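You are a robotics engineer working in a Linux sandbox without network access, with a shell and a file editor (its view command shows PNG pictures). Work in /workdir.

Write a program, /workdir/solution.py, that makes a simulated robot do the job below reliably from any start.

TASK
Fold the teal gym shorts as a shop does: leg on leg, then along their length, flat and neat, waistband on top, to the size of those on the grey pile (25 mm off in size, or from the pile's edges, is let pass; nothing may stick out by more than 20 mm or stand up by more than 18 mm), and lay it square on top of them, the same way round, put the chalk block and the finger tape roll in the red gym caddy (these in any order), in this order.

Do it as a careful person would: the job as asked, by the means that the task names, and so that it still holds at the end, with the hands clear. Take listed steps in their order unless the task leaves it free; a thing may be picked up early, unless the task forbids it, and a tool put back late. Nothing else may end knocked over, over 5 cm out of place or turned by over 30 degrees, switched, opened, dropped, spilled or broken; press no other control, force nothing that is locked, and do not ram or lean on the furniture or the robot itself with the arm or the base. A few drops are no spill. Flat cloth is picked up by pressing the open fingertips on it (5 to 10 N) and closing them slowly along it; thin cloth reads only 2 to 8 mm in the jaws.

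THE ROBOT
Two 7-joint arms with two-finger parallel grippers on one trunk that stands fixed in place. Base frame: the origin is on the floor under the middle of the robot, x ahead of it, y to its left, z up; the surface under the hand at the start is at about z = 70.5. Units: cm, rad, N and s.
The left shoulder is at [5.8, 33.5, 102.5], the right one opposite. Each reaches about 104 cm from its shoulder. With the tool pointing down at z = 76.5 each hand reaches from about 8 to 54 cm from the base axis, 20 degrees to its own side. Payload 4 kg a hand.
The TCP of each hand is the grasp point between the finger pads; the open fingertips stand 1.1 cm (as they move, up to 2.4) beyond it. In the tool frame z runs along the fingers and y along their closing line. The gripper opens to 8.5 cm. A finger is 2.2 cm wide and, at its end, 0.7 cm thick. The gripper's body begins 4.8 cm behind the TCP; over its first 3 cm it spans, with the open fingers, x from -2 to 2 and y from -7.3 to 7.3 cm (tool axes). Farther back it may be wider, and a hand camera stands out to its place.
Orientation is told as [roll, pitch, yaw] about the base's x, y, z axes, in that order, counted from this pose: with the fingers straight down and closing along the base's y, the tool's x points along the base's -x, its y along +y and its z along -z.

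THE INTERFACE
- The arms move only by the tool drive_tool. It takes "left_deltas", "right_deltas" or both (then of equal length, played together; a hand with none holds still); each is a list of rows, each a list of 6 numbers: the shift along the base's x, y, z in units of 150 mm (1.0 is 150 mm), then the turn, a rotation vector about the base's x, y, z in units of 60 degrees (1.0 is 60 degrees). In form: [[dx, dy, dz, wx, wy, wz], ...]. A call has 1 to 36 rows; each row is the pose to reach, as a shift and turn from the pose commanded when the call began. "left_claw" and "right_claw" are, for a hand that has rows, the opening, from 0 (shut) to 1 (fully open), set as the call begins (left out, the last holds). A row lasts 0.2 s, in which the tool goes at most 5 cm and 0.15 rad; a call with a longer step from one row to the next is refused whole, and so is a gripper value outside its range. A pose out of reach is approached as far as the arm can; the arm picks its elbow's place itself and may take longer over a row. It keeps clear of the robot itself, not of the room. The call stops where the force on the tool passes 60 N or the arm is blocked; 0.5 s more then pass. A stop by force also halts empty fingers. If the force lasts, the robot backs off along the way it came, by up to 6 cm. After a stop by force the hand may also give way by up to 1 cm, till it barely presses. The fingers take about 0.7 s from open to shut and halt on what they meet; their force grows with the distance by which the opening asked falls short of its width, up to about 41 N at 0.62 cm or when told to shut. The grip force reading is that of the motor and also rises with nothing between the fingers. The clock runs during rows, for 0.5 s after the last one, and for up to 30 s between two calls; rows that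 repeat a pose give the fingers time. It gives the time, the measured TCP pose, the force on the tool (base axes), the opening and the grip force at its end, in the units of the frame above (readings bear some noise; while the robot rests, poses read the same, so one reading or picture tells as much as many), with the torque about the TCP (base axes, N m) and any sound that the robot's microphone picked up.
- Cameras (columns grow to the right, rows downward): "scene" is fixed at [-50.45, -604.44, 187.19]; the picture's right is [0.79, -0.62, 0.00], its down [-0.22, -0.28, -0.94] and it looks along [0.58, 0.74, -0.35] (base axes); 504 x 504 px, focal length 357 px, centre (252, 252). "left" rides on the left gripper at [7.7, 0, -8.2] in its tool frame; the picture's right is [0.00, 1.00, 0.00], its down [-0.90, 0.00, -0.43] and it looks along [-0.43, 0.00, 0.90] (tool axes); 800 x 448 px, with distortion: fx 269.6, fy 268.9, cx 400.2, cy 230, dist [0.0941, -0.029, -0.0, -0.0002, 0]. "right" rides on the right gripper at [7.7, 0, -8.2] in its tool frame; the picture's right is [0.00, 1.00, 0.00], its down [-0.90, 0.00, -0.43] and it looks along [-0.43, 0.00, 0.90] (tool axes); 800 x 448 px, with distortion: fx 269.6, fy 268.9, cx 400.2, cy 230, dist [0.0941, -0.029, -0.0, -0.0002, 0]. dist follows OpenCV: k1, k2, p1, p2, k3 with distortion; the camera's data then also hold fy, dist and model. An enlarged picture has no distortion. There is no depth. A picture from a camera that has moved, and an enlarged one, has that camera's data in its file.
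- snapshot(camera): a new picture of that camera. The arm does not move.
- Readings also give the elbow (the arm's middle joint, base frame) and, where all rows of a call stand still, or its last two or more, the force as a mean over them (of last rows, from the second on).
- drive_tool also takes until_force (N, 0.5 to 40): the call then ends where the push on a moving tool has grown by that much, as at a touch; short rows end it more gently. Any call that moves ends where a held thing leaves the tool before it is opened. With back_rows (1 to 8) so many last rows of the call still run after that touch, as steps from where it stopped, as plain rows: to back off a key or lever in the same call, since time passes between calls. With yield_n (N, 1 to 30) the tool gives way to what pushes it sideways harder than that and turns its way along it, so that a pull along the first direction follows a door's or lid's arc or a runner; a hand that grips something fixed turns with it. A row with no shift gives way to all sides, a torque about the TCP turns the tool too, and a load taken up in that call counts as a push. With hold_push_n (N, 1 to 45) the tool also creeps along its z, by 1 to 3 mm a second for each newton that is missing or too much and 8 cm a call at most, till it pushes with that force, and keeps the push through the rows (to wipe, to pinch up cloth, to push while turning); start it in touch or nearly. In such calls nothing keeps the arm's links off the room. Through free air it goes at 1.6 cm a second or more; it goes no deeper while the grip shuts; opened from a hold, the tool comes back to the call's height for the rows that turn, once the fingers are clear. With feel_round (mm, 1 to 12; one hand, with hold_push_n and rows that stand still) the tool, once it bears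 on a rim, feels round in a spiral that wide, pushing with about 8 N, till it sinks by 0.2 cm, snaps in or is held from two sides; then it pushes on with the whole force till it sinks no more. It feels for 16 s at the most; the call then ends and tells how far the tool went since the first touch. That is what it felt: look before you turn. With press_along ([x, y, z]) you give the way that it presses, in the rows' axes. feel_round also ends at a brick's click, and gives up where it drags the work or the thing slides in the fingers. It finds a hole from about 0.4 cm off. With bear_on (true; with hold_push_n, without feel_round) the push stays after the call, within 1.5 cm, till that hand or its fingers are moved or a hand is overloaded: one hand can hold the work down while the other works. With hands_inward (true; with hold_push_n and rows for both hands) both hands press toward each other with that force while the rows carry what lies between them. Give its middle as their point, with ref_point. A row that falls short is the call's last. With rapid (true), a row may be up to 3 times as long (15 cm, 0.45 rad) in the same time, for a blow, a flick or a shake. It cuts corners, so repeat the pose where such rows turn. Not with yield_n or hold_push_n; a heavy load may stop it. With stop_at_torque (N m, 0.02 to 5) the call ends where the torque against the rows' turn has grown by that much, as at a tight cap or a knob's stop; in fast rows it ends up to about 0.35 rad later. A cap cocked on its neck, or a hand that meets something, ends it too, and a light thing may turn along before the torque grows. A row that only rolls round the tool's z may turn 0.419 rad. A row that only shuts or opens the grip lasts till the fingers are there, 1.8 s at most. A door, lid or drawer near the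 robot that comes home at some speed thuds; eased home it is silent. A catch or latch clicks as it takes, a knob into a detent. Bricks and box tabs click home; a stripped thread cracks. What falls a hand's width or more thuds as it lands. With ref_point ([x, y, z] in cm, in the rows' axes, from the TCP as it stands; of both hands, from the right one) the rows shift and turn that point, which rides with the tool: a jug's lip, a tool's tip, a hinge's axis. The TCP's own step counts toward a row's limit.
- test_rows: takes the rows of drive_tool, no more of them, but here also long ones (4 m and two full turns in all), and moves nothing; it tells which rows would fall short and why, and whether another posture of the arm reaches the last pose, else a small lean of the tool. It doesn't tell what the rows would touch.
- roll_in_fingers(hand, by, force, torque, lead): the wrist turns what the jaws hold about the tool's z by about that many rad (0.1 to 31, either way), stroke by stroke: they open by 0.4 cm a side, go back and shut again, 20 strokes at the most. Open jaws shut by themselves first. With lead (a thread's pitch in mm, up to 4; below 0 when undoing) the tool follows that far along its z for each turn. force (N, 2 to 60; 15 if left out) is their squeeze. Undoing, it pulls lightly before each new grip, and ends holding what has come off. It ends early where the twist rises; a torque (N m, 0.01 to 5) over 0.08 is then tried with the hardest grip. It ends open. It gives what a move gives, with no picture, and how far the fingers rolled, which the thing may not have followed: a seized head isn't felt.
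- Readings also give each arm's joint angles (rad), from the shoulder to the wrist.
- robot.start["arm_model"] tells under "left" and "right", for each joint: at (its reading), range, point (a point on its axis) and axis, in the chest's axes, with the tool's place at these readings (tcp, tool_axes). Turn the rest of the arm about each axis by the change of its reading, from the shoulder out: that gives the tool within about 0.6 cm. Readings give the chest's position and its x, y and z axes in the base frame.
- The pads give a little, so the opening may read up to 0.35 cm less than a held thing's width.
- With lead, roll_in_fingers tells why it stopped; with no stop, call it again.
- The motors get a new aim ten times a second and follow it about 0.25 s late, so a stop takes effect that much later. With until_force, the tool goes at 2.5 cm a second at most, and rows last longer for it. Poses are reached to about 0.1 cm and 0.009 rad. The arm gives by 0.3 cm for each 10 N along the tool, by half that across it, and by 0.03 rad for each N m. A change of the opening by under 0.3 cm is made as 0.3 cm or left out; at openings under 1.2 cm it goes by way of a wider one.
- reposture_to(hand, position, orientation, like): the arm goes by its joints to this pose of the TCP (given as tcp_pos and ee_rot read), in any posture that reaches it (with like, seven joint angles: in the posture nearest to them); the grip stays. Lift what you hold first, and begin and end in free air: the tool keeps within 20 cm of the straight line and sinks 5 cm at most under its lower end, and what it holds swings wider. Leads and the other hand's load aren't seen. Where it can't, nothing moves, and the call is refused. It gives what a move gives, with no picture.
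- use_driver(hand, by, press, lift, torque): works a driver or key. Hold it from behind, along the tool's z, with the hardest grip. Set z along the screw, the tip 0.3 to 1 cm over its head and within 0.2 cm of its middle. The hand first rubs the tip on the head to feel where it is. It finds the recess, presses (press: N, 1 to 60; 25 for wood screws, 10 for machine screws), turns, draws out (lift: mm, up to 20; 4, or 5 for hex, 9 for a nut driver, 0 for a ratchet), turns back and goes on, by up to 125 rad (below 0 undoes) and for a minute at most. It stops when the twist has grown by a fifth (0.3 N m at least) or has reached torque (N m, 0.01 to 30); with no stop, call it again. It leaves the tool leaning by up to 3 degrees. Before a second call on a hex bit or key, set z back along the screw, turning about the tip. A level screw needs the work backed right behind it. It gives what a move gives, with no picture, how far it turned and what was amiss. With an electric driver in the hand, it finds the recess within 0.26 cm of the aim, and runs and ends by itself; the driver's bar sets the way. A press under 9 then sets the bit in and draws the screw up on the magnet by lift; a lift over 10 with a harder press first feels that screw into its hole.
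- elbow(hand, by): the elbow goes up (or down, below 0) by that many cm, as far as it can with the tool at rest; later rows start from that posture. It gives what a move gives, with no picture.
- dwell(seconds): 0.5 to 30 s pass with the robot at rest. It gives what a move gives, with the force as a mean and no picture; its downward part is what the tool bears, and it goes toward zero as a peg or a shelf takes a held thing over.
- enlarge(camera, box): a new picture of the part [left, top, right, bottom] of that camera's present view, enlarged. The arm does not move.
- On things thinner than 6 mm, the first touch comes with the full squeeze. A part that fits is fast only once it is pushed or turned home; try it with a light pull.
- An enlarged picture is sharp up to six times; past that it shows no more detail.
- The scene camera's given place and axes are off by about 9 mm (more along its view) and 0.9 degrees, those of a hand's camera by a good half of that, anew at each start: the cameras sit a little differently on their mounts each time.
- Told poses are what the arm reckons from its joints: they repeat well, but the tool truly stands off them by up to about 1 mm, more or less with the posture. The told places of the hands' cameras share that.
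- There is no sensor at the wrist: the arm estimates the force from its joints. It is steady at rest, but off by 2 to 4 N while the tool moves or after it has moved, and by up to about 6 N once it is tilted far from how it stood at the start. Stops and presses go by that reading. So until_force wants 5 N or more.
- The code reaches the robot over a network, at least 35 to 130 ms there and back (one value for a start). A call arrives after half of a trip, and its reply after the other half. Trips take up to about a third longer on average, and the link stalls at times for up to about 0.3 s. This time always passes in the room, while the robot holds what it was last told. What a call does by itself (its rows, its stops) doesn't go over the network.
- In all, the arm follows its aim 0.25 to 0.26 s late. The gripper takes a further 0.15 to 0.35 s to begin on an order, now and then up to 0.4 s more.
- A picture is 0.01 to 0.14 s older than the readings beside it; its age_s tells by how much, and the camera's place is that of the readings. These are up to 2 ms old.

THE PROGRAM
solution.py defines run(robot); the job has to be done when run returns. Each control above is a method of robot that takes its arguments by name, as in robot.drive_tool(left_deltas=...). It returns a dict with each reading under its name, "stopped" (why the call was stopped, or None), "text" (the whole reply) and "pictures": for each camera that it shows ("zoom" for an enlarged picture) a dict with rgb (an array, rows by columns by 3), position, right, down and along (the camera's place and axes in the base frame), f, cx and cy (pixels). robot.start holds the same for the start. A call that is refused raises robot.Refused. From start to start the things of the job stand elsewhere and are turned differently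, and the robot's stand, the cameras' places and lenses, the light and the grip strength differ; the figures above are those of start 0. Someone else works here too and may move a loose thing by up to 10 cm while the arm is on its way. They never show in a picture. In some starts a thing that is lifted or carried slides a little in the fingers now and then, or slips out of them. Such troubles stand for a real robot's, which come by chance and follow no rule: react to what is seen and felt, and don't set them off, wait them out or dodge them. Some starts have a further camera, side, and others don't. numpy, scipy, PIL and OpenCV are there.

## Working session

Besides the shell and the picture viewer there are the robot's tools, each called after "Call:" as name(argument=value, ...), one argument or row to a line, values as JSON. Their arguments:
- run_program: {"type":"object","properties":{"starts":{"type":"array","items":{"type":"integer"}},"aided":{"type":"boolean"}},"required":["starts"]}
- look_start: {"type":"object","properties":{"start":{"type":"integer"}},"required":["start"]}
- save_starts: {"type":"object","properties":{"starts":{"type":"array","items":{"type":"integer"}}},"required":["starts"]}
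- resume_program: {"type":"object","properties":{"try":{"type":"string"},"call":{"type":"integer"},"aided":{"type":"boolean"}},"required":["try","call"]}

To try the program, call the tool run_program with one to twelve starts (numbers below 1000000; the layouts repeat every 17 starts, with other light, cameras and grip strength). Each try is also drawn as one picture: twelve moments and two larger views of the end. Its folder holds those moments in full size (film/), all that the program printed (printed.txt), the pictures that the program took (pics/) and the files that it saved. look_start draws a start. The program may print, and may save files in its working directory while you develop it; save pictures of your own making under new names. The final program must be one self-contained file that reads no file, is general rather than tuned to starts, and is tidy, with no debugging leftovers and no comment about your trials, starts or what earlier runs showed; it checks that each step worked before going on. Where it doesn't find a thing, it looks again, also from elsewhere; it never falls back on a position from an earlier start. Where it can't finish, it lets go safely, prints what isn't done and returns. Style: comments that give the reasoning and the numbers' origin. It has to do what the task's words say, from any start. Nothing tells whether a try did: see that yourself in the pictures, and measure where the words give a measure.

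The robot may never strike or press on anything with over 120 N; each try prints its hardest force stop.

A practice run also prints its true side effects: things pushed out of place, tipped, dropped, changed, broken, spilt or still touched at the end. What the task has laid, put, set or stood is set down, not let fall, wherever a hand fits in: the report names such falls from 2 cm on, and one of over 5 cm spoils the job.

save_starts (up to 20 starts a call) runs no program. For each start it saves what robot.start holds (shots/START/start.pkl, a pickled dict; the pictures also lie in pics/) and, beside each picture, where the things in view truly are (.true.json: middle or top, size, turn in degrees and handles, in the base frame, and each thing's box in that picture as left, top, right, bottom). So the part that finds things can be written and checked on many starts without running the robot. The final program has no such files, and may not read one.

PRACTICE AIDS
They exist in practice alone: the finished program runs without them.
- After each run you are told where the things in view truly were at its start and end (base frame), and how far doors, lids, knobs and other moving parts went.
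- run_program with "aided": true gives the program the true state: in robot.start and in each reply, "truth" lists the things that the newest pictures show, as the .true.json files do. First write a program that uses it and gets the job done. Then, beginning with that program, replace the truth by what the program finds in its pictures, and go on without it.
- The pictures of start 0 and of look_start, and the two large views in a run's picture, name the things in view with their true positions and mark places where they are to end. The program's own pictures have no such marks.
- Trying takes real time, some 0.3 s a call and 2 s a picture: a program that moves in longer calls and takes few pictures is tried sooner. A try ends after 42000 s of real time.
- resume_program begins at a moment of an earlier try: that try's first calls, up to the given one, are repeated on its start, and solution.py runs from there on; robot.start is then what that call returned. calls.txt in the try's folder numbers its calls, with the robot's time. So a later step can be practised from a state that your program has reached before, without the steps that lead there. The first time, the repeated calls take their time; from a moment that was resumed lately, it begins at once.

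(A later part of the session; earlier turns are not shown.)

```bash
cd /workdir && cat mk.sh && wc -l src/* && cat src/p1_core.py
```

```text
#!/bin/bash
# mk.sh            : final solution.py ; mk.sh dev [exp.py] : with hooks
cd /workdir; cat src/p1_core.py src/p2_see.py src/p3_job.py > sol.py
if [ -z "$1" ]; then cp sol.py solution.py; else shift; cat sol.py src/dev.py keys.py "$@" > solution.py; fi
python3 -m py_compile solution.py
   76 src/dev.py
  320 src/p1_core.py
  234 src/p2_see.py
  387 src/p3_job.py
 1017 total
"""Fold the teal shorts onto the grey pile, then put the chalk and the tape in the caddy.

The heap is lifted by one corner of its waist, the other hand takes the second corner in the air, and
the shorts are drawn out flat on the table. Lifted by their middle line they fall leg on leg; lifted
again across their length they fall in two and are laid on the pile, waistband on top.

Units: cm, rad, N. A pose is [x, y, z, yaw, lean_x, lean_y], where the lean is the angle by which the
fingers point away from straight down. At yaw 0 the jaws close along y and the camera faces away from
the robot.
"""
import itertools
from collections import namedtuple

import cv2
import numpy as np
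from scipy import ndimage
from scipy.optimize import least_squares
from scipy.spatial.transform import Rotation

PI = np.pi
HANDS = ("left", "right")
SIDE = {"left": 1, "right": -1}
SHOULDER = {hand: np.array([5.8, 33.5 * SIDE[hand], 102.5]) for hand in HANDS}
TABLE = 70.5
PILE_TOP = TABLE + 3.6              # the tray's floor and two folded shorts
CADDY_FLOOR, CADDY_RIM = TABLE + 0.4, TABLE + 4.5
CADDY_SIZE = np.array([11.0, 17.0])
TRAY_SIZE = np.array([31.0, 35.0])
CHALK_HEIGHT, TAPE_HEIGHT = 3.0, 2.5
THING_WIDTH = 5.0                   # of the chalk and of the tape roll
WAIST = 34.5                        # the waistband laid flat (35.5), less what the jaws hold
LEG_PINCH = 34.0                    # below the waist: the crotch is at 28, the hems at 46
SLACK = 0.8
FOLD_PINCH = 8.5
FOLD_LINE = 26.3
FOLD_SKEW = 1.0
NOSE = 2.9
HANG_Z = 130.0
HANG_LEAN = 0.7
FACING = 1.0
BITE = 0.6
SQUEEZE = 0.6
OPEN = 8.5                          # the jaws' widest opening
WRIST = 31.0                        # from the TCP back to the wrist, by the arm model
REACH = (33.0, 69.0)                # shoulder to wrist, with the elbow neither shut nor straight
WORK_AREA = (10, 100, -60, 80)      # x from, x to, y from, y to: all that the hands can reach


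class Failed(Exception):
    """A step could not be done."""


# ---------------------------------------------------------------------------------------- geometry

def unit(angle):
    return np.array([np.cos(angle), np.sin(angle)])


def bearing(vector):
    return np.arctan2(vector[1], vector[0])


def length(vector):
    return np.linalg.norm(vector, axis=-1)


def nearest_turn(angle, wanted, period):
    """The angle plus whole periods that lies nearest to the wanted one."""
    return angle + period * np.round((wanted - angle) / period)


def rotation(pose):
    return Rotation.from_rotvec([pose[5], -pose[4], 0]) * Rotation.from_rotvec([0, 0, pose[3]])


def finger_axis(lean):
    angle = length(lean)
    return np.array([*(np.asarray(lean) * np.sinc(angle / PI)), -np.cos(angle)])


def least_lean(hand, point, along=None):
    """The smallest lean, along the given line or the arm's own, that brings a point into easy reach."""
    point = np.asarray(point, float)
    along = (point - SHOULDER[hand])[:2] if along is None else np.asarray(along, float)
    along = along / length(along)

    def cost(angle):
        span = length(point - WRIST * finger_axis(along * angle) - SHOULDER[hand])
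        return max(REACH[0] - span, span - REACH[1], 0) + abs(angle)

    return along * min(np.arange(-40, 41) * 0.02, key=cost)


def tcp_pose(hand, point, yaw, lean=None):
    lean = least_lean(hand, point) if lean is None else lean
    return np.array([*point, yaw, *lean], float)


def tip_length(opening):
    """How far the fingertips stand beyond the TCP: 2.4 shut, 1.1 open, on the arc of their linkage."""
    return 2.4 - 1.3 * (opening / OPEN) ** 3


def tip_pose(hand, point, yaw, lean=None, opening=0.0):
    """The pose that puts the middle between the fingertips at the point."""
    point = np.asarray(point, float)
    lean = least_lean(hand, point + [0, 0, tip_length(opening)]) if lean is None else lean
    return tcp_pose(hand, point - finger_axis(lean) * tip_length(opening), yaw, lean)


def shifted(pose, dx=0.0, dy=0.0, dz=0.0):
    return pose + [dx, dy, dz, 0, 0, 0]


class View:
    """A picture with its camera; mount is the camera's own shift and turn off its told place."""

    def __init__(self, picture, mount):
        self.picture = picture
        self.rgb = np.ascontiguousarray(picture["rgb"])
        told = np.array([picture["right"], picture["down"], picture["along"]], float).T
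        self.axes = told @ Rotation.from_rotvec(mount[3:]).as_matrix()
        self.place = np.asarray(picture["position"], float) + told @ mount[:3]
        self.focal = np.array([picture["f"], picture.get("fy", picture["f"])])
        self.centre = np.array([picture["cx"], picture["cy"]])
        dist = picture.get("dist")
        self.k1, self.k2 = (0.0, 0.0) if dist is None else dist[:2]

    def spread(self, flat):
        """The lens's radial factor; its tangential part is under a tenth of a pixel."""
        r2 = np.minimum((flat ** 2).sum(-1, keepdims=True), 3.2)
        return 1 + self.k1 * r2 + self.k2 * r2 ** 2

    def pixels(self, points):
        local = (np.asarray(points, float) - self.place) @ self.axes
        flat = local[..., :2] / np.maximum(local[..., 2:], 1e-3)
        return np.clip(self.centre + self.focal * flat * self.spread(flat), -1e4, 1e4)

    def rays(self, pixels):
        flat = bent = (np.asarray(pixels, float) - self.centre) / self.focal
        for _ in range(6):
            flat = bent / self.spread(flat)
        return np.concatenate([flat, np.ones_like(flat[..., :1])], -1) @ self.axes.T

    def on_level(self, pixels, z):
        rays = self.rays(pixels)
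        return self.place[:2] + rays[..., :2] * (z - self.place[2]) / rays[..., 2:]


class Plan:
    """A view redrawn from straight above, true to scale for whatever lies at height z."""

    def __init__(self, view, z, area=WORK_AREA, scale=5):
        self.view, self.z, self.scale = view, z, scale
        self.corner = np.array([area[1], area[3]], float)
        rows, cols = int((area[1] - area[0]) * scale), int((area[3] - area[2]) * scale)
        self.xy = self.place(np.dstack(np.meshgrid(np.arange(cols), np.arange(rows))))
        source = view.pixels(np.dstack([self.xy, np.full((rows, cols), z)])).astype(np.float32)
        self.rgb = cv2.remap(view.rgb, source, None, cv2.INTER_LINEAR)
        self.seen = ((source >= 0) & (source <= np.array(view.rgb.shape[1::-1]) - 1)).all(-1)

    def place(self, pixels):
        return self.corner - np.asarray(pixels, float)[..., ::-1] / self.scale

    def covers(self, mask, xy):
        cell = np.round((self.corner - xy) * self.scale).astype(int)
        cell = np.clip(cell, 0, np.array(mask.shape) - 1)
        return mask[cell[..., 0], cell[..., 1]]

    def outlines(self, mask):
        """(area, outline) of each patch of the mask, the largest first."""
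        found = cv2.findContours(mask.astype(np.uint8), cv2.RETR_EXTERNAL, cv2.CHAIN_APPROX_NONE)[0]
        patches = [(cv2.contourArea(c) / self.scale ** 2, self.place(c[:, 0])) for c in found]
        return sorted(patches, key=lambda patch: -patch[0])


def around(xy, reach):
    return xy[0] - reach, xy[0] + reach, xy[1] - reach, xy[1] + reach


class Box:
    """A rectangle on the table; `ahead` is its axis that lies nearest to +x, `left` the other one."""

    def __init__(self, points, turn=None):
        self.points = points = np.asarray(points, np.float32)
        if turn is None:
            turn = nearest_turn(np.radians(cv2.minAreaRect(points)[2]), 0, PI / 2)
        self.turn, self.ahead, self.left = turn, unit(turn), unit(turn + PI / 2)
        axes = np.array([self.ahead, self.left])
        low, high = (points @ axes.T).min(0), (points @ axes.T).max(0)
        self.centre, self.size = (low + high) / 2 @ axes, high - low

    def at(self, ahead, left):
        return self.centre + self.ahead * ahead + self.left * left

    def offset(self, xy):
        """(ahead, left) of a point from the centre."""
        return (xy - self.centre) @ np.array([self.ahead, self.left]).T

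    def outside(self, xy):
        """How far points lie outside the rectangle; below 0 for those inside."""
        return (np.abs(self.offset(xy)) - self.size / 2).max(-1)

    def top_face(self, size, view):
        """Trims a solid's silhouette to its top: the walls show only on the sides that face the camera."""
        towards = self.offset(view.place[:2])
        excess = np.maximum(self.size - size, 0) * np.sign(towards) * (np.abs(towards) > self.size / 2)
        self.centre = self.at(*(-excess / 2))
        return self


# -------------------------------------------------------------------------------------------- arms

class Arms:
    """Moves both hands through poses and keeps their latest readings."""

    def __init__(self, robot):
        self.robot = robot
        self.readings = dict(robot.start)
        self.mount = {hand: np.zeros(6) for hand in HANDS}
        # The last joint tells which whole turn of the yaw the wrist is wound to.
        self.pose = {hand: self.read_pose(hand, SIDE[hand] * (PI - self.joints(hand)[6])) for hand in HANDS}

    def joints(self, hand):
        return self.readings[hand + "_joint angles"]

    def opening(self, hand):
        return self.readings[hand + "_grip_width"]

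    def holds_cloth(self, hand):
        """Empty jaws read 0; one layer reads 0.15 cm and a ridge of eight about 1."""
        return 0.1 <= self.opening(hand) < 2

    def tips(self, hand):
        pose = self.pose[hand]
        return pose[:3] + finger_axis(pose[4:]) * tip_length(self.opening(hand))

    def read_pose(self, hand, about_yaw):
        turn = Rotation.from_euler("xyz", self.readings[hand + "_ee_rot"])
        axis = turn.apply([0, 0, -1])
        lean = unit(bearing(axis)) * np.arctan2(length(axis[:2]), -axis[2])
        yaw = (rotation([0, 0, 0, 0, *lean]).inv() * turn).as_rotvec()[2]
        return np.array([*self.readings[hand + "_tcp_pos"], nearest_turn(yaw, about_yaw, 2 * PI), *lean])

    def play(self, paths, jaws, **options):
        """Drives the rows, 36 to a call. Returns why they were stopped, or None."""
        for first in range(0, len(next(iter(paths.values()))), 36):
            call = {hand + "_claw": float(np.clip(width / OPEN, 0, 1)) for hand, width in jaws.items()}
            rows = {hand: path[first:first + 36] for hand, path in paths.items()}
            for hand, poses in rows.items():
                now = self.pose[hand]
                back = rotation(now).inv()
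                call[hand + "_deltas"] = [
                    np.r_[(pose - now)[:3] / 15, (rotation(pose) * back).as_rotvec() / (PI / 3)].tolist()
                    for pose in poses]
            reply = self.robot.drive_tool(**call, **options)
            self.readings.update(reply)
            for hand, poses in rows.items():
                self.pose[hand] = self.read_pose(hand, (self.pose[hand][3] + poses[-1][3]) / 2)
            if reply["stopped"]:
                return reply["stopped"]
            if any(length((self.pose[hand] - poses[-1])[:3]) > 6 for hand, poses in rows.items()):
                return None if "hold_push_n" in options else "out of reach"
            jaws = {}
        return None

    def move(self, *waypoints, step=4.5, rest=0, jaws=None, **options):
        """Goes in straight lines through the waypoints, each a dict of poses by hand."""
        at = {hand: self.pose[hand] for point in waypoints for hand in point}
        paths = {hand: [] for hand in at}
        for point in waypoints:
            ways = {hand: point.get(hand, at[hand]) - at[hand] for hand in at}
            # A row may go 5 cm and turn 0.15 rad.
            rows = max(max(length(way[:3]) / step, (abs(way[3]) + length(way[4:])) / 0.14, 1)
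                       for way in ways.values())
            rows = int(np.ceil(rows))
            for hand, way in ways.items():
                paths[hand] += [at[hand] + way * (row + 1) / rows for row in range(rows)]
                at[hand] = paths[hand][-1]
        return self.play({hand: path + path[-1:] * rest for hand, path in paths.items()}, jaws or {}, **options)

    def go(self, *waypoints, **options):
        """A move through free air, which has to arrive."""
        stopped = self.move(*waypoints, **options)
        if stopped:
            raise Failed("an arm was stopped on its way (%s)" % stopped)

    def raised(self, dz, hands=HANDS):
        return {hand: shifted(self.pose[hand], dz=dz) for hand in hands}

    def set_jaws(self, jaws, rows=1, **options):
        self.play({hand: [self.pose[hand]] * rows for hand in jaws}, jaws, **options)

    def unwind(self, hand, swing=1.5):
        """Takes an arm back to its plain posture if its joints have wandered or its elbow has swung so far."""
        joints, pose = self.joints(hand), self.pose[hand]
        if abs(joints[0]) < 1.7 and abs(joints[2]) < swing and joints[1] > -0.2:
            return
        outward = bearing(pose[:3] - SHOULDER[hand])
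        last = nearest_turn(PI + SIDE[hand] * (outward - pose[3]), 0, 2 * PI)
        plain = [-SIDE[hand] * outward, 0.45, 0, 1.5, 0, 1.2, np.clip(last, -3, 3)]
        try:
            self.readings.update(self.robot.reposture_to(
                hand=hand, position=self.readings[hand + "_tcp_pos"],
                orientation=self.readings[hand + "_ee_rot"], like=[float(angle) for angle in plain]))
        except self.robot.Refused:
            return
        self.pose[hand] = self.read_pose(hand, pose[3])

    def look(self, hand):
        return View(self.robot.snapshot(camera=hand)["pictures"][hand], self.mount[hand])

    def look_closer(self, hand, view, area, z):
        """An enlarged picture of that part of the table in the hand's present view."""
        pixels = view.pixels([[x, y, z] for x in area[:2] for y in area[2:]])
        size = np.array(view.rgb.shape[1::-1])
        low = np.clip(pixels.min(0), 0, size - 40)
        high = np.clip(pixels.max(0), low + 39, size - 1)
        reply = self.robot.enlarge(camera=hand, box=[int(edge) for edge in (*low, *high)])
        return View(reply["pictures"]["zoom"], self.mount[hand])
```

```bash
cd /workdir && cat src/p2_see.py
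```

```text
# ------------------------------------------------------------------------------------------ seeing

def channels(rgb, blur=0.8):
    return np.moveaxis(cv2.GaussianBlur(rgb.astype(np.float32), (0, 0), blur), -1, 0)


def hue_and_saturation(rgb):
    """Hue in degrees from -180 to 180, with red at 0, and saturation from 0 to 1."""
    hsv = cv2.cvtColor(cv2.GaussianBlur(rgb.astype(np.float32), (0, 0), 0.8), cv2.COLOR_RGB2HSV)
    return (hsv[..., 0] + 180) % 360 - 180, hsv[..., 1]


def is_wood(rgb):
    hue, saturation = hue_and_saturation(rgb)
    return (hue > 10) & (hue < 50) & (saturation > 0.25)


def is_teal(rgb):
    """Green and blue both well over red, which holds from the lit faces down into the folds."""
    red, green, blue = channels(rgb)
    return (green > 1.15 * red + 6) & (blue > 1.1 * red + 4) & (green > 0.78 * blue)


def grain_matches(one, other, half=18, search=22):
    """Pixels in two plans' views that show the same spots of the table's grain."""
    greys = []
    for plan in (one, other):
        grey = np.log(plan.rgb.astype(np.float32).sum(-1) + 30)
        greys.append(cv2.GaussianBlur(grey, (0, 0), 1.0) - cv2.GaussianBlur(grey, (0, 0), 6.0))
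    wide = half + search
    bare = ndimage.uniform_filter((is_wood(one.rgb) & is_wood(other.rgb)).astype(np.float32), 2 * wide) > 0.97
    found = []
    for row, col in itertools.product(*(range(wide, size - wide, half) for size in bare.shape)):
        if not bare[row, col]:
            continue
        score = cv2.matchTemplate(greys[1][row - wide:row + wide + 1, col - wide:col + wide + 1],
                                  greys[0][row - half:row + half + 1, col - half:col + half + 1],
                                  cv2.TM_CCOEFF_NORMED)
        _, best, _, (u, v) = cv2.minMaxLoc(score)
        if best < 0.65 or not (0 < u < 2 * search and 0 < v < 2 * search):
            continue
        before, after = score[[v, v - 1], [u - 1, u]], score[[v, v + 1], [u + 1, u]]
        peak = np.array([u, v]) - search + (after - before) / (2 * (2 * best - before - after) + 1e-6)
        found.append([[col, row], [col, row] + peak])
    found = np.reshape(found, (-1, 2, 2))
    return [plan.view.pixels(np.c_[plan.place(found[:, k]), np.full(len(found), TABLE)])
            for k, plan in enumerate((one, other))]


def camera_mount(views):
    """The shift and turn of a hand camera that make its views agree on where the table's grain lies."""
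    plans = [Plan(view, TABLE) for view in views]
    pairs = [(one.view.picture, other.view.picture, *grain_matches(one, other))
             for one, other in itertools.combinations(plans, 2)]
    likely = np.array([0.4] * 3 + [0.008] * 3)      # the mounts are told to about 5 mm and half a degree

    def misfit(guess):
        mount = guess * likely
        gaps = [View(one, mount).on_level(here, TABLE) - View(other, mount).on_level(there, TABLE)
                for one, other, here, there in pairs]
        return np.r_[np.concatenate(gaps).ravel() / 0.15, guess]     # a match is good to about 1.5 mm

    return least_squares(misfit, np.zeros(6), loss="soft_l1").x * likely


def steadiest(boxes):
    """Of one thing's boxes, found at rising thresholds, the one that changes least with the threshold."""
    if len(boxes) < 3:
        return None
    change = [length(after.size - before.size) for before, after in zip(boxes, boxes[2:])]
    return boxes[1 + int(np.argmin(change))]


def find_pile(view):
    """The grey pile: a patch of a folded garment's size that is bluer than the tray, in light or shade."""
    plan = Plan(view, PILE_TOP - 0.5)
    red, green, blue = channels(plan.rgb, 1.2)
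    blueness = (blue + 5) / (red + 5) * (green < 1.25 * red)
    boxes = []
    for limit in np.arange(0.8, 1.35, 0.01):
        for area, outline in plan.outlines(ndimage.binary_opening(blueness > limit, iterations=3)):
            box = Box(outline)
            if 450 < area < 900 and 23 < box.size.min() and box.size.max() < 32.5 and area > 0.75 * box.size.prod():
                boxes.append(box)
                break
    return steadiest(boxes)


def find_caddy(view):
    """The rim of the caddy: a red rectangle, of which a hand may hide a part."""
    plan = Plan(view, CADDY_RIM)
    hue, saturation = hue_and_saturation(plan.rgb)
    boxes = []
    for limit in range(-2, 16):
        mask = ndimage.binary_opening((hue > -25) & (hue < limit) & (saturation > 0.3), iterations=2)
        for area, outline in plan.outlines(mask):
            box = Box(outline)
            size = CADDY_SIZE if box.size[0] < box.size[1] else CADDY_SIZE[::-1]
            if area > 0.5 * box.size.prod() and (box.size > size - 1).all() and (box.size < size + 3.5).all():
                boxes.append(box.top_face(size, view))
                break
    return steadiest(boxes)


def find_chalk(view, area, narrowest):
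    """The top of the chalk: a white square with a crisp edge, which glare on the table lacks."""
    plan = Plan(view, TABLE + CHALK_HEIGHT, area, scale=10)
    whiteness = channels(plan.rgb).min(0)
    boxes = []
    for limit in range(110, 252, 5):
        for patch, outline in plan.outlines(ndimage.binary_opening(whiteness > limit, iterations=3)):
            box = Box(outline)
            if box.size.min() > narrowest and 4.2 < box.size.max() < 7.2 and patch > 0.85 * box.size.prod():
                boxes.append(box.top_face(THING_WIDTH, view))
                break
    return steadiest(boxes)


def is_blue(rgb):
    red, green, blue = channels(rgb)
    return (blue > 1.35 * red + 8) & (blue > 1.2 * green)


def find_tape(view, area, narrowest):
    """The top of the tape roll: a blue disc."""
    plan = Plan(view, TABLE + TAPE_HEIGHT, area, scale=10)
    for patch, outline in plan.outlines(ndimage.binary_closing(is_blue(plan.rgb), iterations=2)):
        box = Box(outline)
        if box.size.min() > narrowest and 4.2 < box.size.max() < 7.5 and patch > 0.6 * box.size.prod():
            return box.top_face(THING_WIDTH, view)
    return None


class Cloth:
    """The teal shorts' silhouette, as if it lay at height z."""

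    def __init__(self, view, z, area=WORK_AREA, scale=5):
        self.plan = Plan(view, z, area, scale)
        labels, count = ndimage.label(is_teal(self.plan.rgb))
        if not count:
            raise Failed("the teal shorts are not in sight")
        self.mask = ndimage.binary_fill_holes(labels == 1 + np.argmax(np.bincount(labels.ravel())[1:]))
        self.area, self.outline = self.plan.outlines(self.mask)[0]
        self.points = self.plan.xy[self.mask]
        self.centre = self.points.mean(0)
        self.cut_off = (ndimage.binary_dilation(self.mask, iterations=2) & ~self.plan.seen).any()

    def covers(self, xy):
        return self.plan.covers(self.mask, xy)

    def corners(self, radius=2.0):
        """(tip, inward direction) of the outline's corners, the sharpest first."""
        size = int(radius * self.plan.scale)
        disc = np.argwhere(length(np.moveaxis(np.mgrid[-size:size + 1, -size:size + 1], 0, -1)) <= size) - size
        disc = disc / self.plan.scale
        covered = self.covers(self.outline[:, None] + disc)
        openness = covered.mean(1)       # 0.25 at a right angle, 0.5 along an edge
        sharpest = openness <= ndimage.minimum_filter1d(openness, 2 * size + 1, mode="wrap")
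        found = []
        for k in sorted(np.flatnonzero(sharpest & (openness < 0.42)), key=lambda k: openness[k]):
            if all(length(self.outline[k] - tip) > radius for tip, _ in found):
                found.append((self.outline[k], unit(bearing(disc[covered[k]].mean(0)))))
        return found

    def span(self, origin, along, reach=40):
        """How far the silhouette runs along a line through the origin: (from, to), or None if it misses."""
        steps = np.arange(-reach, reach, 0.1)
        steps = steps[self.covers(origin + steps[:, None] * along)]
        return (steps[0], steps[-1]) if len(steps) else None


def hanging_corner(view, tips, facing):
    """Where the free corner hangs of a waist that the fingertips hold by the other one, or None.

    The stiff waistband stands out from the hanging cloth like a fin, on the side that the jaws' camera
    faces, so from above its end is the farthest point of the silhouette there. It hangs a waist's width
    from the fingers, which gives its height.
    """
    points = Cloth(view, tips[2] - np.sqrt(WAIST ** 2 - 13 ** 2), around(tips, 24), scale=8).points - tips[:2]
    points = points[points @ unit(facing) > 0.2 * length(points)]
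    if not len(points) or not 7 < length(points).max() < 21:
        return None
    farthest = points[np.argmax(length(points))]
    loop = points[(length(points) > length(farthest) - 3) & (length(points - farthest) < 5.5)]
    box = Box(loop, bearing(loop.mean(0)))
    end = box.at(box.size[0] / 2 - 0.5, 0)
    return np.array([*(tips[:2] + end), tips[2] - np.sqrt(WAIST ** 2 - end @ end)])


class Spread:
    """Measures of the shorts where they lie open, with the waist away from the robot."""

    def __init__(self, cloth):
        self.cloth = cloth
        # The sides flare by about 15 degrees, so the waist's corners stand out most along these diagonals.
        self.corners = {hand: cloth.outline[np.argmax(cloth.outline @ [1, 0.75 * SIDE[hand]])] for hand in HANDS}
        across = self.corners["left"] - self.corners["right"]
        self.width = length(across)
        self.turn = bearing(across) - PI / 2
        self.ahead, self.left = unit(self.turn), unit(self.turn + PI / 2)
        middle = self.corners["right"] + across / 2
        self.waist = middle + self.ahead * (cloth.span(middle, self.ahead) or (0, 0))[1]
        self.length = -((cloth.outline - self.waist) @ self.ahead).min()

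    def inseams(self):
        """(place, gap) where one pinch takes the inner edges of both legs, well below the crotch."""
        for below in np.arange(LEG_PINCH, 24, -0.5):
            origin = self.waist - self.ahead * below
            middle = origin + self.left * np.mean(self.cloth.span(origin, self.left) or 0)
            line = middle + np.arange(-9, 9, 0.1)[:, None] * self.left
            bare = line[~self.cloth.covers(line)]
            if len(bare) <= 35:
                return (bare.mean(0) if len(bare) else middle), len(bare) * 0.1
        return None


class Halved:
    """Measures of the shorts where they lie leg on leg, with the fold on the left."""

    def __init__(self, cloth):
        self.cloth = cloth
        rows = cloth.outline[:, 0].max() - np.arange(4, 30)
        edge = [(cloth.span(np.array([x, cloth.centre[1]]), unit(PI / 2)) or (0, 0))[1] for x in rows]
        slope, y0 = np.polyfit(rows, cloth.centre[1] + np.array(edge), 1)
        self.box = Box(cloth.outline, np.arctan(slope))
        self.turn, self.ahead, self.left = self.box.turn, self.box.ahead, self.box.left
        on_fold = np.array([rows[0], y0 + slope * rows[0]])
        self.origin = on_fold + self.ahead * np.percentile((cloth.outline - on_fold) @ self.ahead, 98)

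    def at(self, below, inward):
        """The point so far below the waist's edge and so far in from the fold."""
        return self.origin - self.ahead * below - self.left * inward
```

```bash
cd /workdir && cat src/p3_job.py
```

```text
# ----------------------------------------------------------------------------------------- the job

Thing = namedtuple("Thing", "name find is_round slot")
CHALK = Thing("chalk block", find_chalk, False, -1)
TAPE = Thing("tape roll", find_tape, True, 1)


class Job:
    def __init__(self, robot):
        self.robot = robot
        self.arms = Arms(robot)
        self.pile = self.caddy = None
        self.lane = None            # y of the middle of the free strip of table

    # -- looking

    def over(self, hand, xy, z, yaw):
        """The pose at height z whose camera, 7.7 cm beside the fingers, is straight above xy."""
        return tcp_pose(hand, [*(np.asarray(xy) + 7.7 * unit(yaw)), z], yaw)

    def search(self, hand, find, xy, z, yaw, name):
        """Looks from above xy, then from places around it, which also shifts the glare on the table."""
        for dx, dy, dz in ((0, 0, 0), (-5, -8, 4), (-5, 8, 4), (3, -3, 0), (-10, 0, 6)):
            pose = self.over(hand, np.add(xy, (dx, dy)), min(z + dz, 120), yaw)
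            if length(pose - self.arms.pose[hand]) > 0.5:
                self.arms.go({hand: pose}, rest=1)
            found = find(self.arms.look(hand))
            if found is not None:
                return found
        raise Failed("the %s could not be found" % name)

    def survey(self):
        """Finds how the hand cameras sit on their mounts, then the pile, the caddy and the free strip."""
        arms = self.arms
        views = {hand: [View(self.robot.start["pictures"][hand], arms.mount[hand])] for hand in HANDS}
        # Three heights and three turns tell a camera's tilt from its shift.
        for left, right in ((([48, 38, 105], 1.5 * PI), ([46, -14, 105], -PI)),
                            (([52, 30, 112], PI), ([50, -22, 112], -PI / 2)),
                            (([48, 28, 118], PI / 2), ([44, -12, 119], 0))):
            arms.go({"left": tcp_pose("left", *left), "right": tcp_pose("right", *right)},
                    rest=1, jaws={hand: OPEN for hand in HANDS})
            for hand in HANDS:
                arms.unwind(hand)
                views[hand].append(arms.look(hand))
        for hand in HANDS:
            arms.mount[hand] = camera_mount(views[hand])
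        self.pile = self.search("left", find_pile, (48, 20.3), 118, PI / 2, "grey pile")
        self.caddy = self.search("left", find_caddy, (48, 20.3), 118, PI / 2, "red caddy")
        # The open shorts are up to 54 cm wide and have to clear the tray (35 cm) and the caddy.
        self.lane = min(self.pile.centre[1] - 17.5, self.caddy.centre[1] - 8.5) - 30

    def view_lane(self):
        """The shorts as they lie in the free strip, seen by the right hand with the left one aside."""
        arms = self.arms
        # This lean sets the camera upright, so that it takes in the whole strip.
        eye = tcp_pose("right", [52, self.lane - 6, 119], -PI / 2, (0, 0.3))
        aside = self.over("left", [max(self.pile.centre[0], 44), self.pile.centre[1] + 8], 110,
                          np.clip(arms.pose["left"][3], PI, 1.5 * PI))
        arms.go(arms.raised(11), {"left": aside, "right": eye}, rest=1)
        arms.set_jaws({hand: OPEN for hand in HANDS})
        for hand in HANDS:
            arms.unwind(hand)
        return Cloth(arms.look("right"), TABLE + 1.5)

    # -- handling cloth

    def pinch(self, spots, z=TABLE):
        """Presses the open fingertips on the cloth and shuts them; spots: hand -> (xy, yaw, opening, lean)."""
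        arms = self.arms
        down = {hand: tip_pose(hand, [*xy, z + 1.0], yaw, lean, opening)
                for hand, (xy, yaw, opening, lean) in spots.items()}
        jaws = {hand: spot[2] for hand, spot in spots.items()}
        arms.go({hand: shifted(pose, dz=7) for hand, pose in down.items()}, jaws=jaws)
        arms.move(down)
        press = dict(hold_push_n=8, press_along=[0, 0, -1])
        arms.set_jaws(jaws, rows=5, **press)
        arms.set_jaws({hand: 0 for hand in spots}, rows=2, **press)
        self.check_hold(spots)

    def check_hold(self, hands):
        for hand in hands:
            if not self.arms.holds_cloth(hand):
                raise Failed("the %s hand does not hold the shorts" % hand)

    def draw_taut(self, most):
        """Moves the hands apart until the cloth pulls back. Returns the span between the fingertips."""
        arms = self.arms
        apart = arms.tips("left") - arms.tips("right")
        apart *= most / 2 / length(apart)
        pulled = arms.move({hand: shifted(arms.pose[hand], *(SIDE[hand] * apart)) for hand in HANDS},
                           step=0.5, until_force=6)
        self.check_hold(HANDS)
        return length(arms.tips("left") - arms.tips("right")), bool(pulled)

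    # -- the shorts

    def find_corner(self):
        """A free corner of the waist: (tip, inward bearing, side on which the waist's edge leaves it)."""
        arms = self.arms

        def find_shorts(view):
            return Cloth(view, TABLE + 3) if is_teal(view.rgb).sum() > 1500 else None

        cloth = self.search("right", find_shorts, (36.3, -12), 119, 0, "teal shorts")
        # Shorts that cover twice a heap's area were laid out by the hands, with the waist at the far end.
        outward, side = (unit(-0.65), -1) if cloth.area > 950 else (unit(PI), 1)
        tip = cloth.outline[np.argmax(cloth.outline @ outward)]
        for _ in range(4):
            # From close above, corners on the table show true; look until the corner has stayed put.
            arms.go({"right": self.over("right", tip - [2, 0], 94, 0)}, rest=1)
            cloth = Cloth(arms.look("right"), TABLE + 1, scale=8)
            foremost = (cloth.outline @ outward).max()
            free = [(xy, inward) for xy, inward in cloth.corners()
                    if xy @ outward > foremost - 5 and inward @ outward < -0.3]
            seen, tip = tip, free[0][0] if free else cloth.outline[np.argmax(cloth.outline @ outward)]
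            if free and length(tip - seen) < 1:
                return tip, bearing(free[0][1]), side
        raise Failed("no corner of the shorts lies free")

    def hang_pose(self, y, facing):
        """So high that the hems barely touch the table; only a leaning hand reaches there."""
        return tip_pose("right", [42, y, HANG_Z], facing - PI, HANG_LEAN * unit(facing))

    def lift_by_corner(self):
        """The right hand takes a corner of the waist and lets the shorts hang from it."""
        arms = self.arms
        tip, inward, side = self.find_corner()
        # Jaws that close along the corner's middle line take the side seam itself, and a small opening
        # keeps the inner finger off the folds that lie 4 cm behind the tip.
        spot = tip + 0.95 * unit(inward) + 0.15 * unit(inward + side * PI / 2)
        yaw = min(nearest_turn(inward - side * 1.3, -2.3, 2 * PI), 0.15)
        arms.go({"right": tcp_pose("right", [*spot, 90], yaw)})
        self.pinch({"right": (spot, yaw, 4.2, None)})
        top = self.hang_pose(np.clip(spot[1] + 4, -16, -3), FACING)
        ready = tcp_pose("left", [46, top[1] + 38, top[2] - 26], PI / 2, (0, -1.0))
        arms.go(arms.raised(14, ["right"]),
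                {"right": tcp_pose("right", [(spot[0] + 44) / 2, top[1], 110], (yaw + top[3]) / 2, (0, 0))},
                {"right": shifted(top, dz=-8), "left": ready})
        arms.go({"right": top}, step=1.5, rest=2)
        self.check_hold(["right"])

    def await_corner(self):
        """The hanging corner's place, once its swing has died down."""
        arms = self.arms
        places = []
        for _ in range(8):
            places.append(hanging_corner(arms.look("right"), arms.tips("right"), arms.pose["right"][3] + PI))
            last = [place for place in places[-3:] if place is not None]
            if len(last) == 3 and np.ptp(last, axis=0).max() < 1.6:
                break
            self.robot.dwell(seconds=0.5)
        if len(last) < 2:
            raise Failed("the waist's second corner does not hang free")
        return np.mean(last, axis=0)

    def take_second_corner(self):
        """The right hand turns the free corner toward the left one, which takes it in the air."""
        arms = self.arms
        for _ in range(6):
            corner, held = self.await_corner(), arms.tips("right")
            azimuth = nearest_turn(bearing(corner - held), PI / 2, 2 * PI)
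            if not 1.0 < azimuth < 1.9:         # the ways by which the left arm can come in
                facing = np.clip(arms.pose["right"][3] + PI + 1.5 - azimuth, -0.3, 2.3)
                arms.go({"right": self.hang_pose(held[1], facing)}, rest=2)
                continue
            azimuth = np.clip(azimuth, 1.05, 1.7)
            outward = np.array([*unit(azimuth), 0])
            # The waistband is 4 cm deep: the fingers go 2.6 cm over it, just above the loop's lowest point.
            grasp = tip_pose("left", corner - 2.6 * outward + [0, 0, BITE], azimuth, -1.1 * outward[:2])
            clear = shifted(grasp, *(10 * outward + [0, 0, 3]))
            arms.go({"left": clear}, {"left": grasp}, step=3)
            arms.set_jaws({"left": 0})
            self.check_hold(["right"])
            if arms.holds_cloth("left"):
                return
            arms.set_jaws({"left": OPEN})
            arms.go({"left": shifted(clear, *(10 * outward))}, step=3)
        raise Failed("the waist's second corner could not be taken")

    def lay_open(self):
        """Stretches the waist between the hands and draws the shorts out on the table, hems first."""
        arms = self.arms

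        def waist_at(x, z, span):
            poses = {}
            for hand in HANDS:
                point = np.array([x, self.lane + SIDE[hand] * span / 2, z])
                inward = [0, -0.2 * SIDE[hand]]
                lean = least_lean(hand, point + [0, 0, 2.4]) * [1, 0.5 if hand == "left" else 1] + inward
                poses[hand] = tip_pose(hand, point, SIDE[hand] * PI / 2, lean)
            return poses

        arms.go(waist_at(36, 120, 29))
        span, pulled = self.draw_taut(9)
        if not pulled or span < WAIST - 4.5:
            raise Failed("the hands do not hold the two corners of the waist")
        # The hems, 46 cm from the waist, must land on the table, whose edge is just before the tray.
        far = np.clip(self.pile.centre[0] + 28.5, 74, 77.5)
        arms.go(waist_at(far - 48, 118, span - SLACK), waist_at(far - 24, 95, span - SLACK),
                waist_at(far - 3, 75, span - SLACK), waist_at(far, TABLE + 1.5, span - SLACK), step=3.5)
        arms.set_jaws({hand: 4 for hand in HANDS})

    def leg_on_leg(self, spread):
        """Lifts the shorts by their middle line, so that the legs fall together, and lays them over."""
        arms = self.arms
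        inseams, gap = spread.inseams()
        waist = spread.waist - 3 * spread.ahead
        arms.go({"left": tcp_pose("left", [inseams[0], inseams[1] + 8, 92], PI),
                 "right": tcp_pose("right", [waist[0] - 6, waist[1] - 6, 92], -0.1, (0.2, 0))})
        arms.unwind("left", swing=0.3)      # an elbow that is swung inward would meet the right arm
        self.pinch({"left": (inseams, PI + spread.turn, min(gap + 5.5, OPEN), None),
                    "right": (waist, min(spread.turn, 0.15), 5.5, least_lean("right", [*waist, 73], spread.ahead))})
        far, fold = waist[0], self.lane + 20

        def middle_at(y, z, span):
            return {"left": tip_pose("left", [far - span, y, z], PI), "right": tip_pose("right", [far, y, z], 0)}

        span = length(waist - inseams)
        arms.go(arms.raised(10), middle_at(fold - 20, 101, span), middle_at(fold - 30, 100, span), step=3.5)
        span = self.draw_taut(6)[0] - 0.5
        arms.go(middle_at(fold - 30, 96, span), middle_at(fold - 3, 73.5, span),
                middle_at(fold, TABLE + 1.3, span), step=3)
        arms.set_jaws({hand: 3.5 for hand in HANDS})

    def fold_onto_pile(self, halved):
        """Lifts the shorts across their length, so that they fall in two, and lays them on the pile."""
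        arms = self.arms
        self.pile = pile = self.search("left", find_pile, [max(self.pile.centre[0], 44), self.pile.centre[1] + 8],
                                       110, 1.5 * PI, "grey pile")
        outer = -halved.cloth.span(halved.at(FOLD_LINE, 0), halved.left)[0]
        grips = {"left": (FOLD_LINE - FOLD_SKEW, 2.5), "right": (FOLD_LINE + FOLD_SKEW, outer - 3)}
        yaws = {"left": 1.5 * PI, "right": -PI / 2}
        arms.go({hand: tcp_pose(hand, [*halved.at(*grips[hand]) + [0, 5 * SIDE[hand]], 92], yaws[hand])
                 for hand in HANDS})
        self.pinch({hand: (halved.at(*grips[hand]), yaws[hand] + halved.turn, FOLD_PINCH, (0, -0.22 * SIDE[hand]))
                    for hand in HANDS})

        def fold_at(ahead, height):
            """The hands so far ahead of their last place and so high over the pile."""
            poses = {}
            for hand, (below, inward) in grips.items():
                xy = pile.at(pile.size[0] / 2 - below + NOSE + ahead, pile.size[1] / 2 - 1.3 - inward)
                point = np.array([*xy, PILE_TOP + height])
                if height < 10:
                    lean = -0.42 * SIDE[hand] * pile.left       # near the trunk the wrists need room
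                else:
                    lean = 0.25 * pile.ahead if hand == "left" else None
                poses[hand] = tip_pose(hand, point, yaws[hand] + pile.turn, lean)
            return poses

        hanging = FOLD_LINE - NOSE
        arms.go(arms.raised(15), arms.raised(31), fold_at(hanging, hanging + 4), step=3.5, rest=2)
        self.check_hold(HANDS)
        arms.go(fold_at(hanging, hanging - 1), fold_at(2.5, 3), fold_at(0, 1.6), step=2.5)
        arms.set_jaws({hand: 3.5 for hand in HANDS})

    def view_pile(self):
        arms = self.arms
        watch = self.watch_pose()
        eye = self.over("left", [max(self.pile.centre[0], 40), self.pile.centre[1] + 7], 110, 1.5 * PI)
        arms.go(arms.raised(8), {"left": eye, "right": watch}, rest=1)
        arms.set_jaws({hand: OPEN for hand in HANDS})
        packet = Cloth(arms.look("left"), PILE_TOP + 1.5, around(self.pile.centre, 35), scale=8)
        return Box(packet.outline, self.pile.turn)

    def fold_shorts(self):
        self.lift_by_corner()
        self.take_second_corner()
        self.lay_open()
        self.leg_on_leg(Spread(self.view_lane()))
        self.fold_onto_pile(Halved(self.view_lane()))
        self.view_pile()

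    # -- the chalk and the tape

    def watch_pose(self):
        """From here the right camera sees the caddy and the things beside it, past the left hand."""
        return tcp_pose("right", [self.caddy.centre[0] - 12, self.caddy.centre[1] - 24, 106], -0.1)

    def see_caddy(self):
        self.caddy = find_caddy(self.arms.look("right")) or self.caddy
        return self.caddy

    def in_caddy(self, box):
        return self.caddy.outside(box.centre) < -1.5

    def closing_line(self, box, is_round, neighbour):
        """(room, bearing, width) of the way across a thing that leaves the fingers the most room."""
        tray = Box([self.pile.at(*TRAY_SIZE / 2), self.pile.at(*-TRAY_SIZE / 2)], self.pile.turn)
        turns = self.caddy.turn + np.arange(-6, 6) * PI / 12 if is_round else box.turn + np.array([0, PI / 2])
        ways = []
        for turn in nearest_turn(turns, self.caddy.turn, PI):
            width = min(np.ptp(box.points @ unit(turn)), THING_WIDTH)
            fingers = np.array([box.centre + side * (width / 2 + out) * unit(turn) + aside * unit(turn + PI / 2)
                                for side in (-1, 1) for out in np.arange(0.6, 2.3, 0.4) for aside in (-1.1, 1.1)])
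            room = min(np.abs(self.caddy.outside(fingers)).min() - 0.3, tray.outside(fingers).min(),
                       neighbour.outside(fingers).min() if neighbour else 1, 1)
            ways.append((room - 0.1 * abs(turn - self.caddy.turn), turn, width))
        return max(ways)

    def pick(self, thing, box, turn, width, find):
        """Takes the thing by its sides and lifts it clear of the caddy's rim."""
        arms = self.arms
        floor = CADDY_FLOOR if self.in_caddy(box) else TABLE
        # The fingertips go 0.7 cm short of the floor, so that the pads take most of the height.
        grasp = tip_pose("left", [*box.centre, floor + 0.7], turn + PI / 2, None, width)
        above = shifted(grasp, dz=CADDY_RIM - floor + 2)
        arms.go({"left": above}, jaws={"left": width + 2.6}, rest=1)
        still = find(arms.look("left"), around(box.centre, 8))
        if still is None or length(still.centre - box.centre) > 1.0:
            raise Failed("the %s has moved" % thing.name)
        arms.go({"left": grasp}, step=0.5, until_force=8)
        arms.set_jaws({"left": max(width - SQUEEZE, 0)})
        if abs(arms.opening("left") - width) > 1.0 or arms.readings["left_finger_force"] < 8:
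            raise Failed("the fingers have missed the %s" % thing.name)
        arms.go({"left": above}, step=2.5)

    def put(self, slot):
        """Sets what the left hand holds down in one half of the caddy: -1 for the right, 1 for the left."""
        arms = self.arms
        held, width = arms.pose["left"], arms.opening("left")
        for _ in range(3):
            # The caddy may have been shifted: it is looked at until the hand is over the place.
            caddy = self.see_caddy()
            yaw = PI / 2 + caddy.turn
            lean = length(held[4:]) * unit(bearing(held[4:]) + yaw - held[3])      # keeps the thing level
            # The caddy is 16.2 cm long inside: 3.9 leaves 1.7 cm to the wall and 2.8 between the things.
            place = tip_pose("left", [*caddy.at(0, 3.9 * slot), CADDY_FLOOR + 0.7], yaw, lean, width)
            if length((place - arms.pose["left"])[:4]) < 0.8:
                break
            arms.go({"left": shifted(place, dz=CADDY_RIM - CADDY_FLOOR + 2)}, step=2.5)
        arms.move({"left": shifted(place, dz=-0.5)}, step=0.5, until_force=6)
        if arms.pose["left"][2] > place[2] + 2.5:
            raise Failed("something is in the way in the caddy")
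        arms.set_jaws({"left": width + 1.0})
        arms.go(arms.raised(9, ["left"]), step=2.5)

    def stow(self, thing, other):
        arms = self.arms
        set_down = False
        narrowest = 4.2

        def find(view, area=None):
            return thing.find(view, area or around(self.caddy.centre + [0, 15], 40), narrowest)

        for _ in range(6):
            arms.go({"right": self.watch_pose(), "left": self.over("left", self.caddy.centre + [-4, 6], 104, PI / 2)},
                    jaws={hand: OPEN for hand in HANDS}, rest=1)
            self.see_caddy()
            box = self.search("left", find, self.caddy.centre + [-4, 6], 104, PI / 2, thing.name)
            if set_down and self.in_caddy(box):
                return
            neighbour = other.find(arms.look("left"), around(box.centre, 16), 4.2)
            # From straight above, its sides do not show.
            box = self.search("left", find, box.centre, 90, PI / 2, thing.name)
            room, turn, width = self.closing_line(box, thing.is_round and box.size.min() > 4.2, neighbour)
            if room < -0.2 and self.in_caddy(box):
                return                          # it has fallen in, where no finger fits beside it
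            taken = neighbour is not None and self.in_caddy(neighbour)
            slot = (-1 if self.caddy.offset(neighbour.centre)[1] > 0 else 1) if taken else thing.slot
            try:
                self.pick(thing, box, turn, width, find)
                self.put(slot)
                set_down = True
            except Failed as why:
                print("Trying again:", why)
                set_down, narrowest = False, 2.0        # it may have fallen on its side
                self.release_thing()
        raise Failed("the %s could not be put in the caddy" % thing.name)

    def release_thing(self):
        """Lowers whatever the left hand still holds until it touches, and takes the hand away."""
        arms = self.arms
        if arms.readings["left_finger_force"] > 8 and arms.opening("left") > 1:
            arms.move(arms.raised(TABLE + 0.5 - arms.tips("left")[2], ["left"]), step=0.5, until_force=6)
            arms.set_jaws({"left": arms.opening("left") + 1.0})
        arms.move(arms.raised(8, ["left"]), step=2.5)


def run(robot):
    job = Job(robot)
    job.survey()
    job.fold_shorts()
    job.stow(CHALK, TAPE)
    job.stow(TAPE, CHALK)
```

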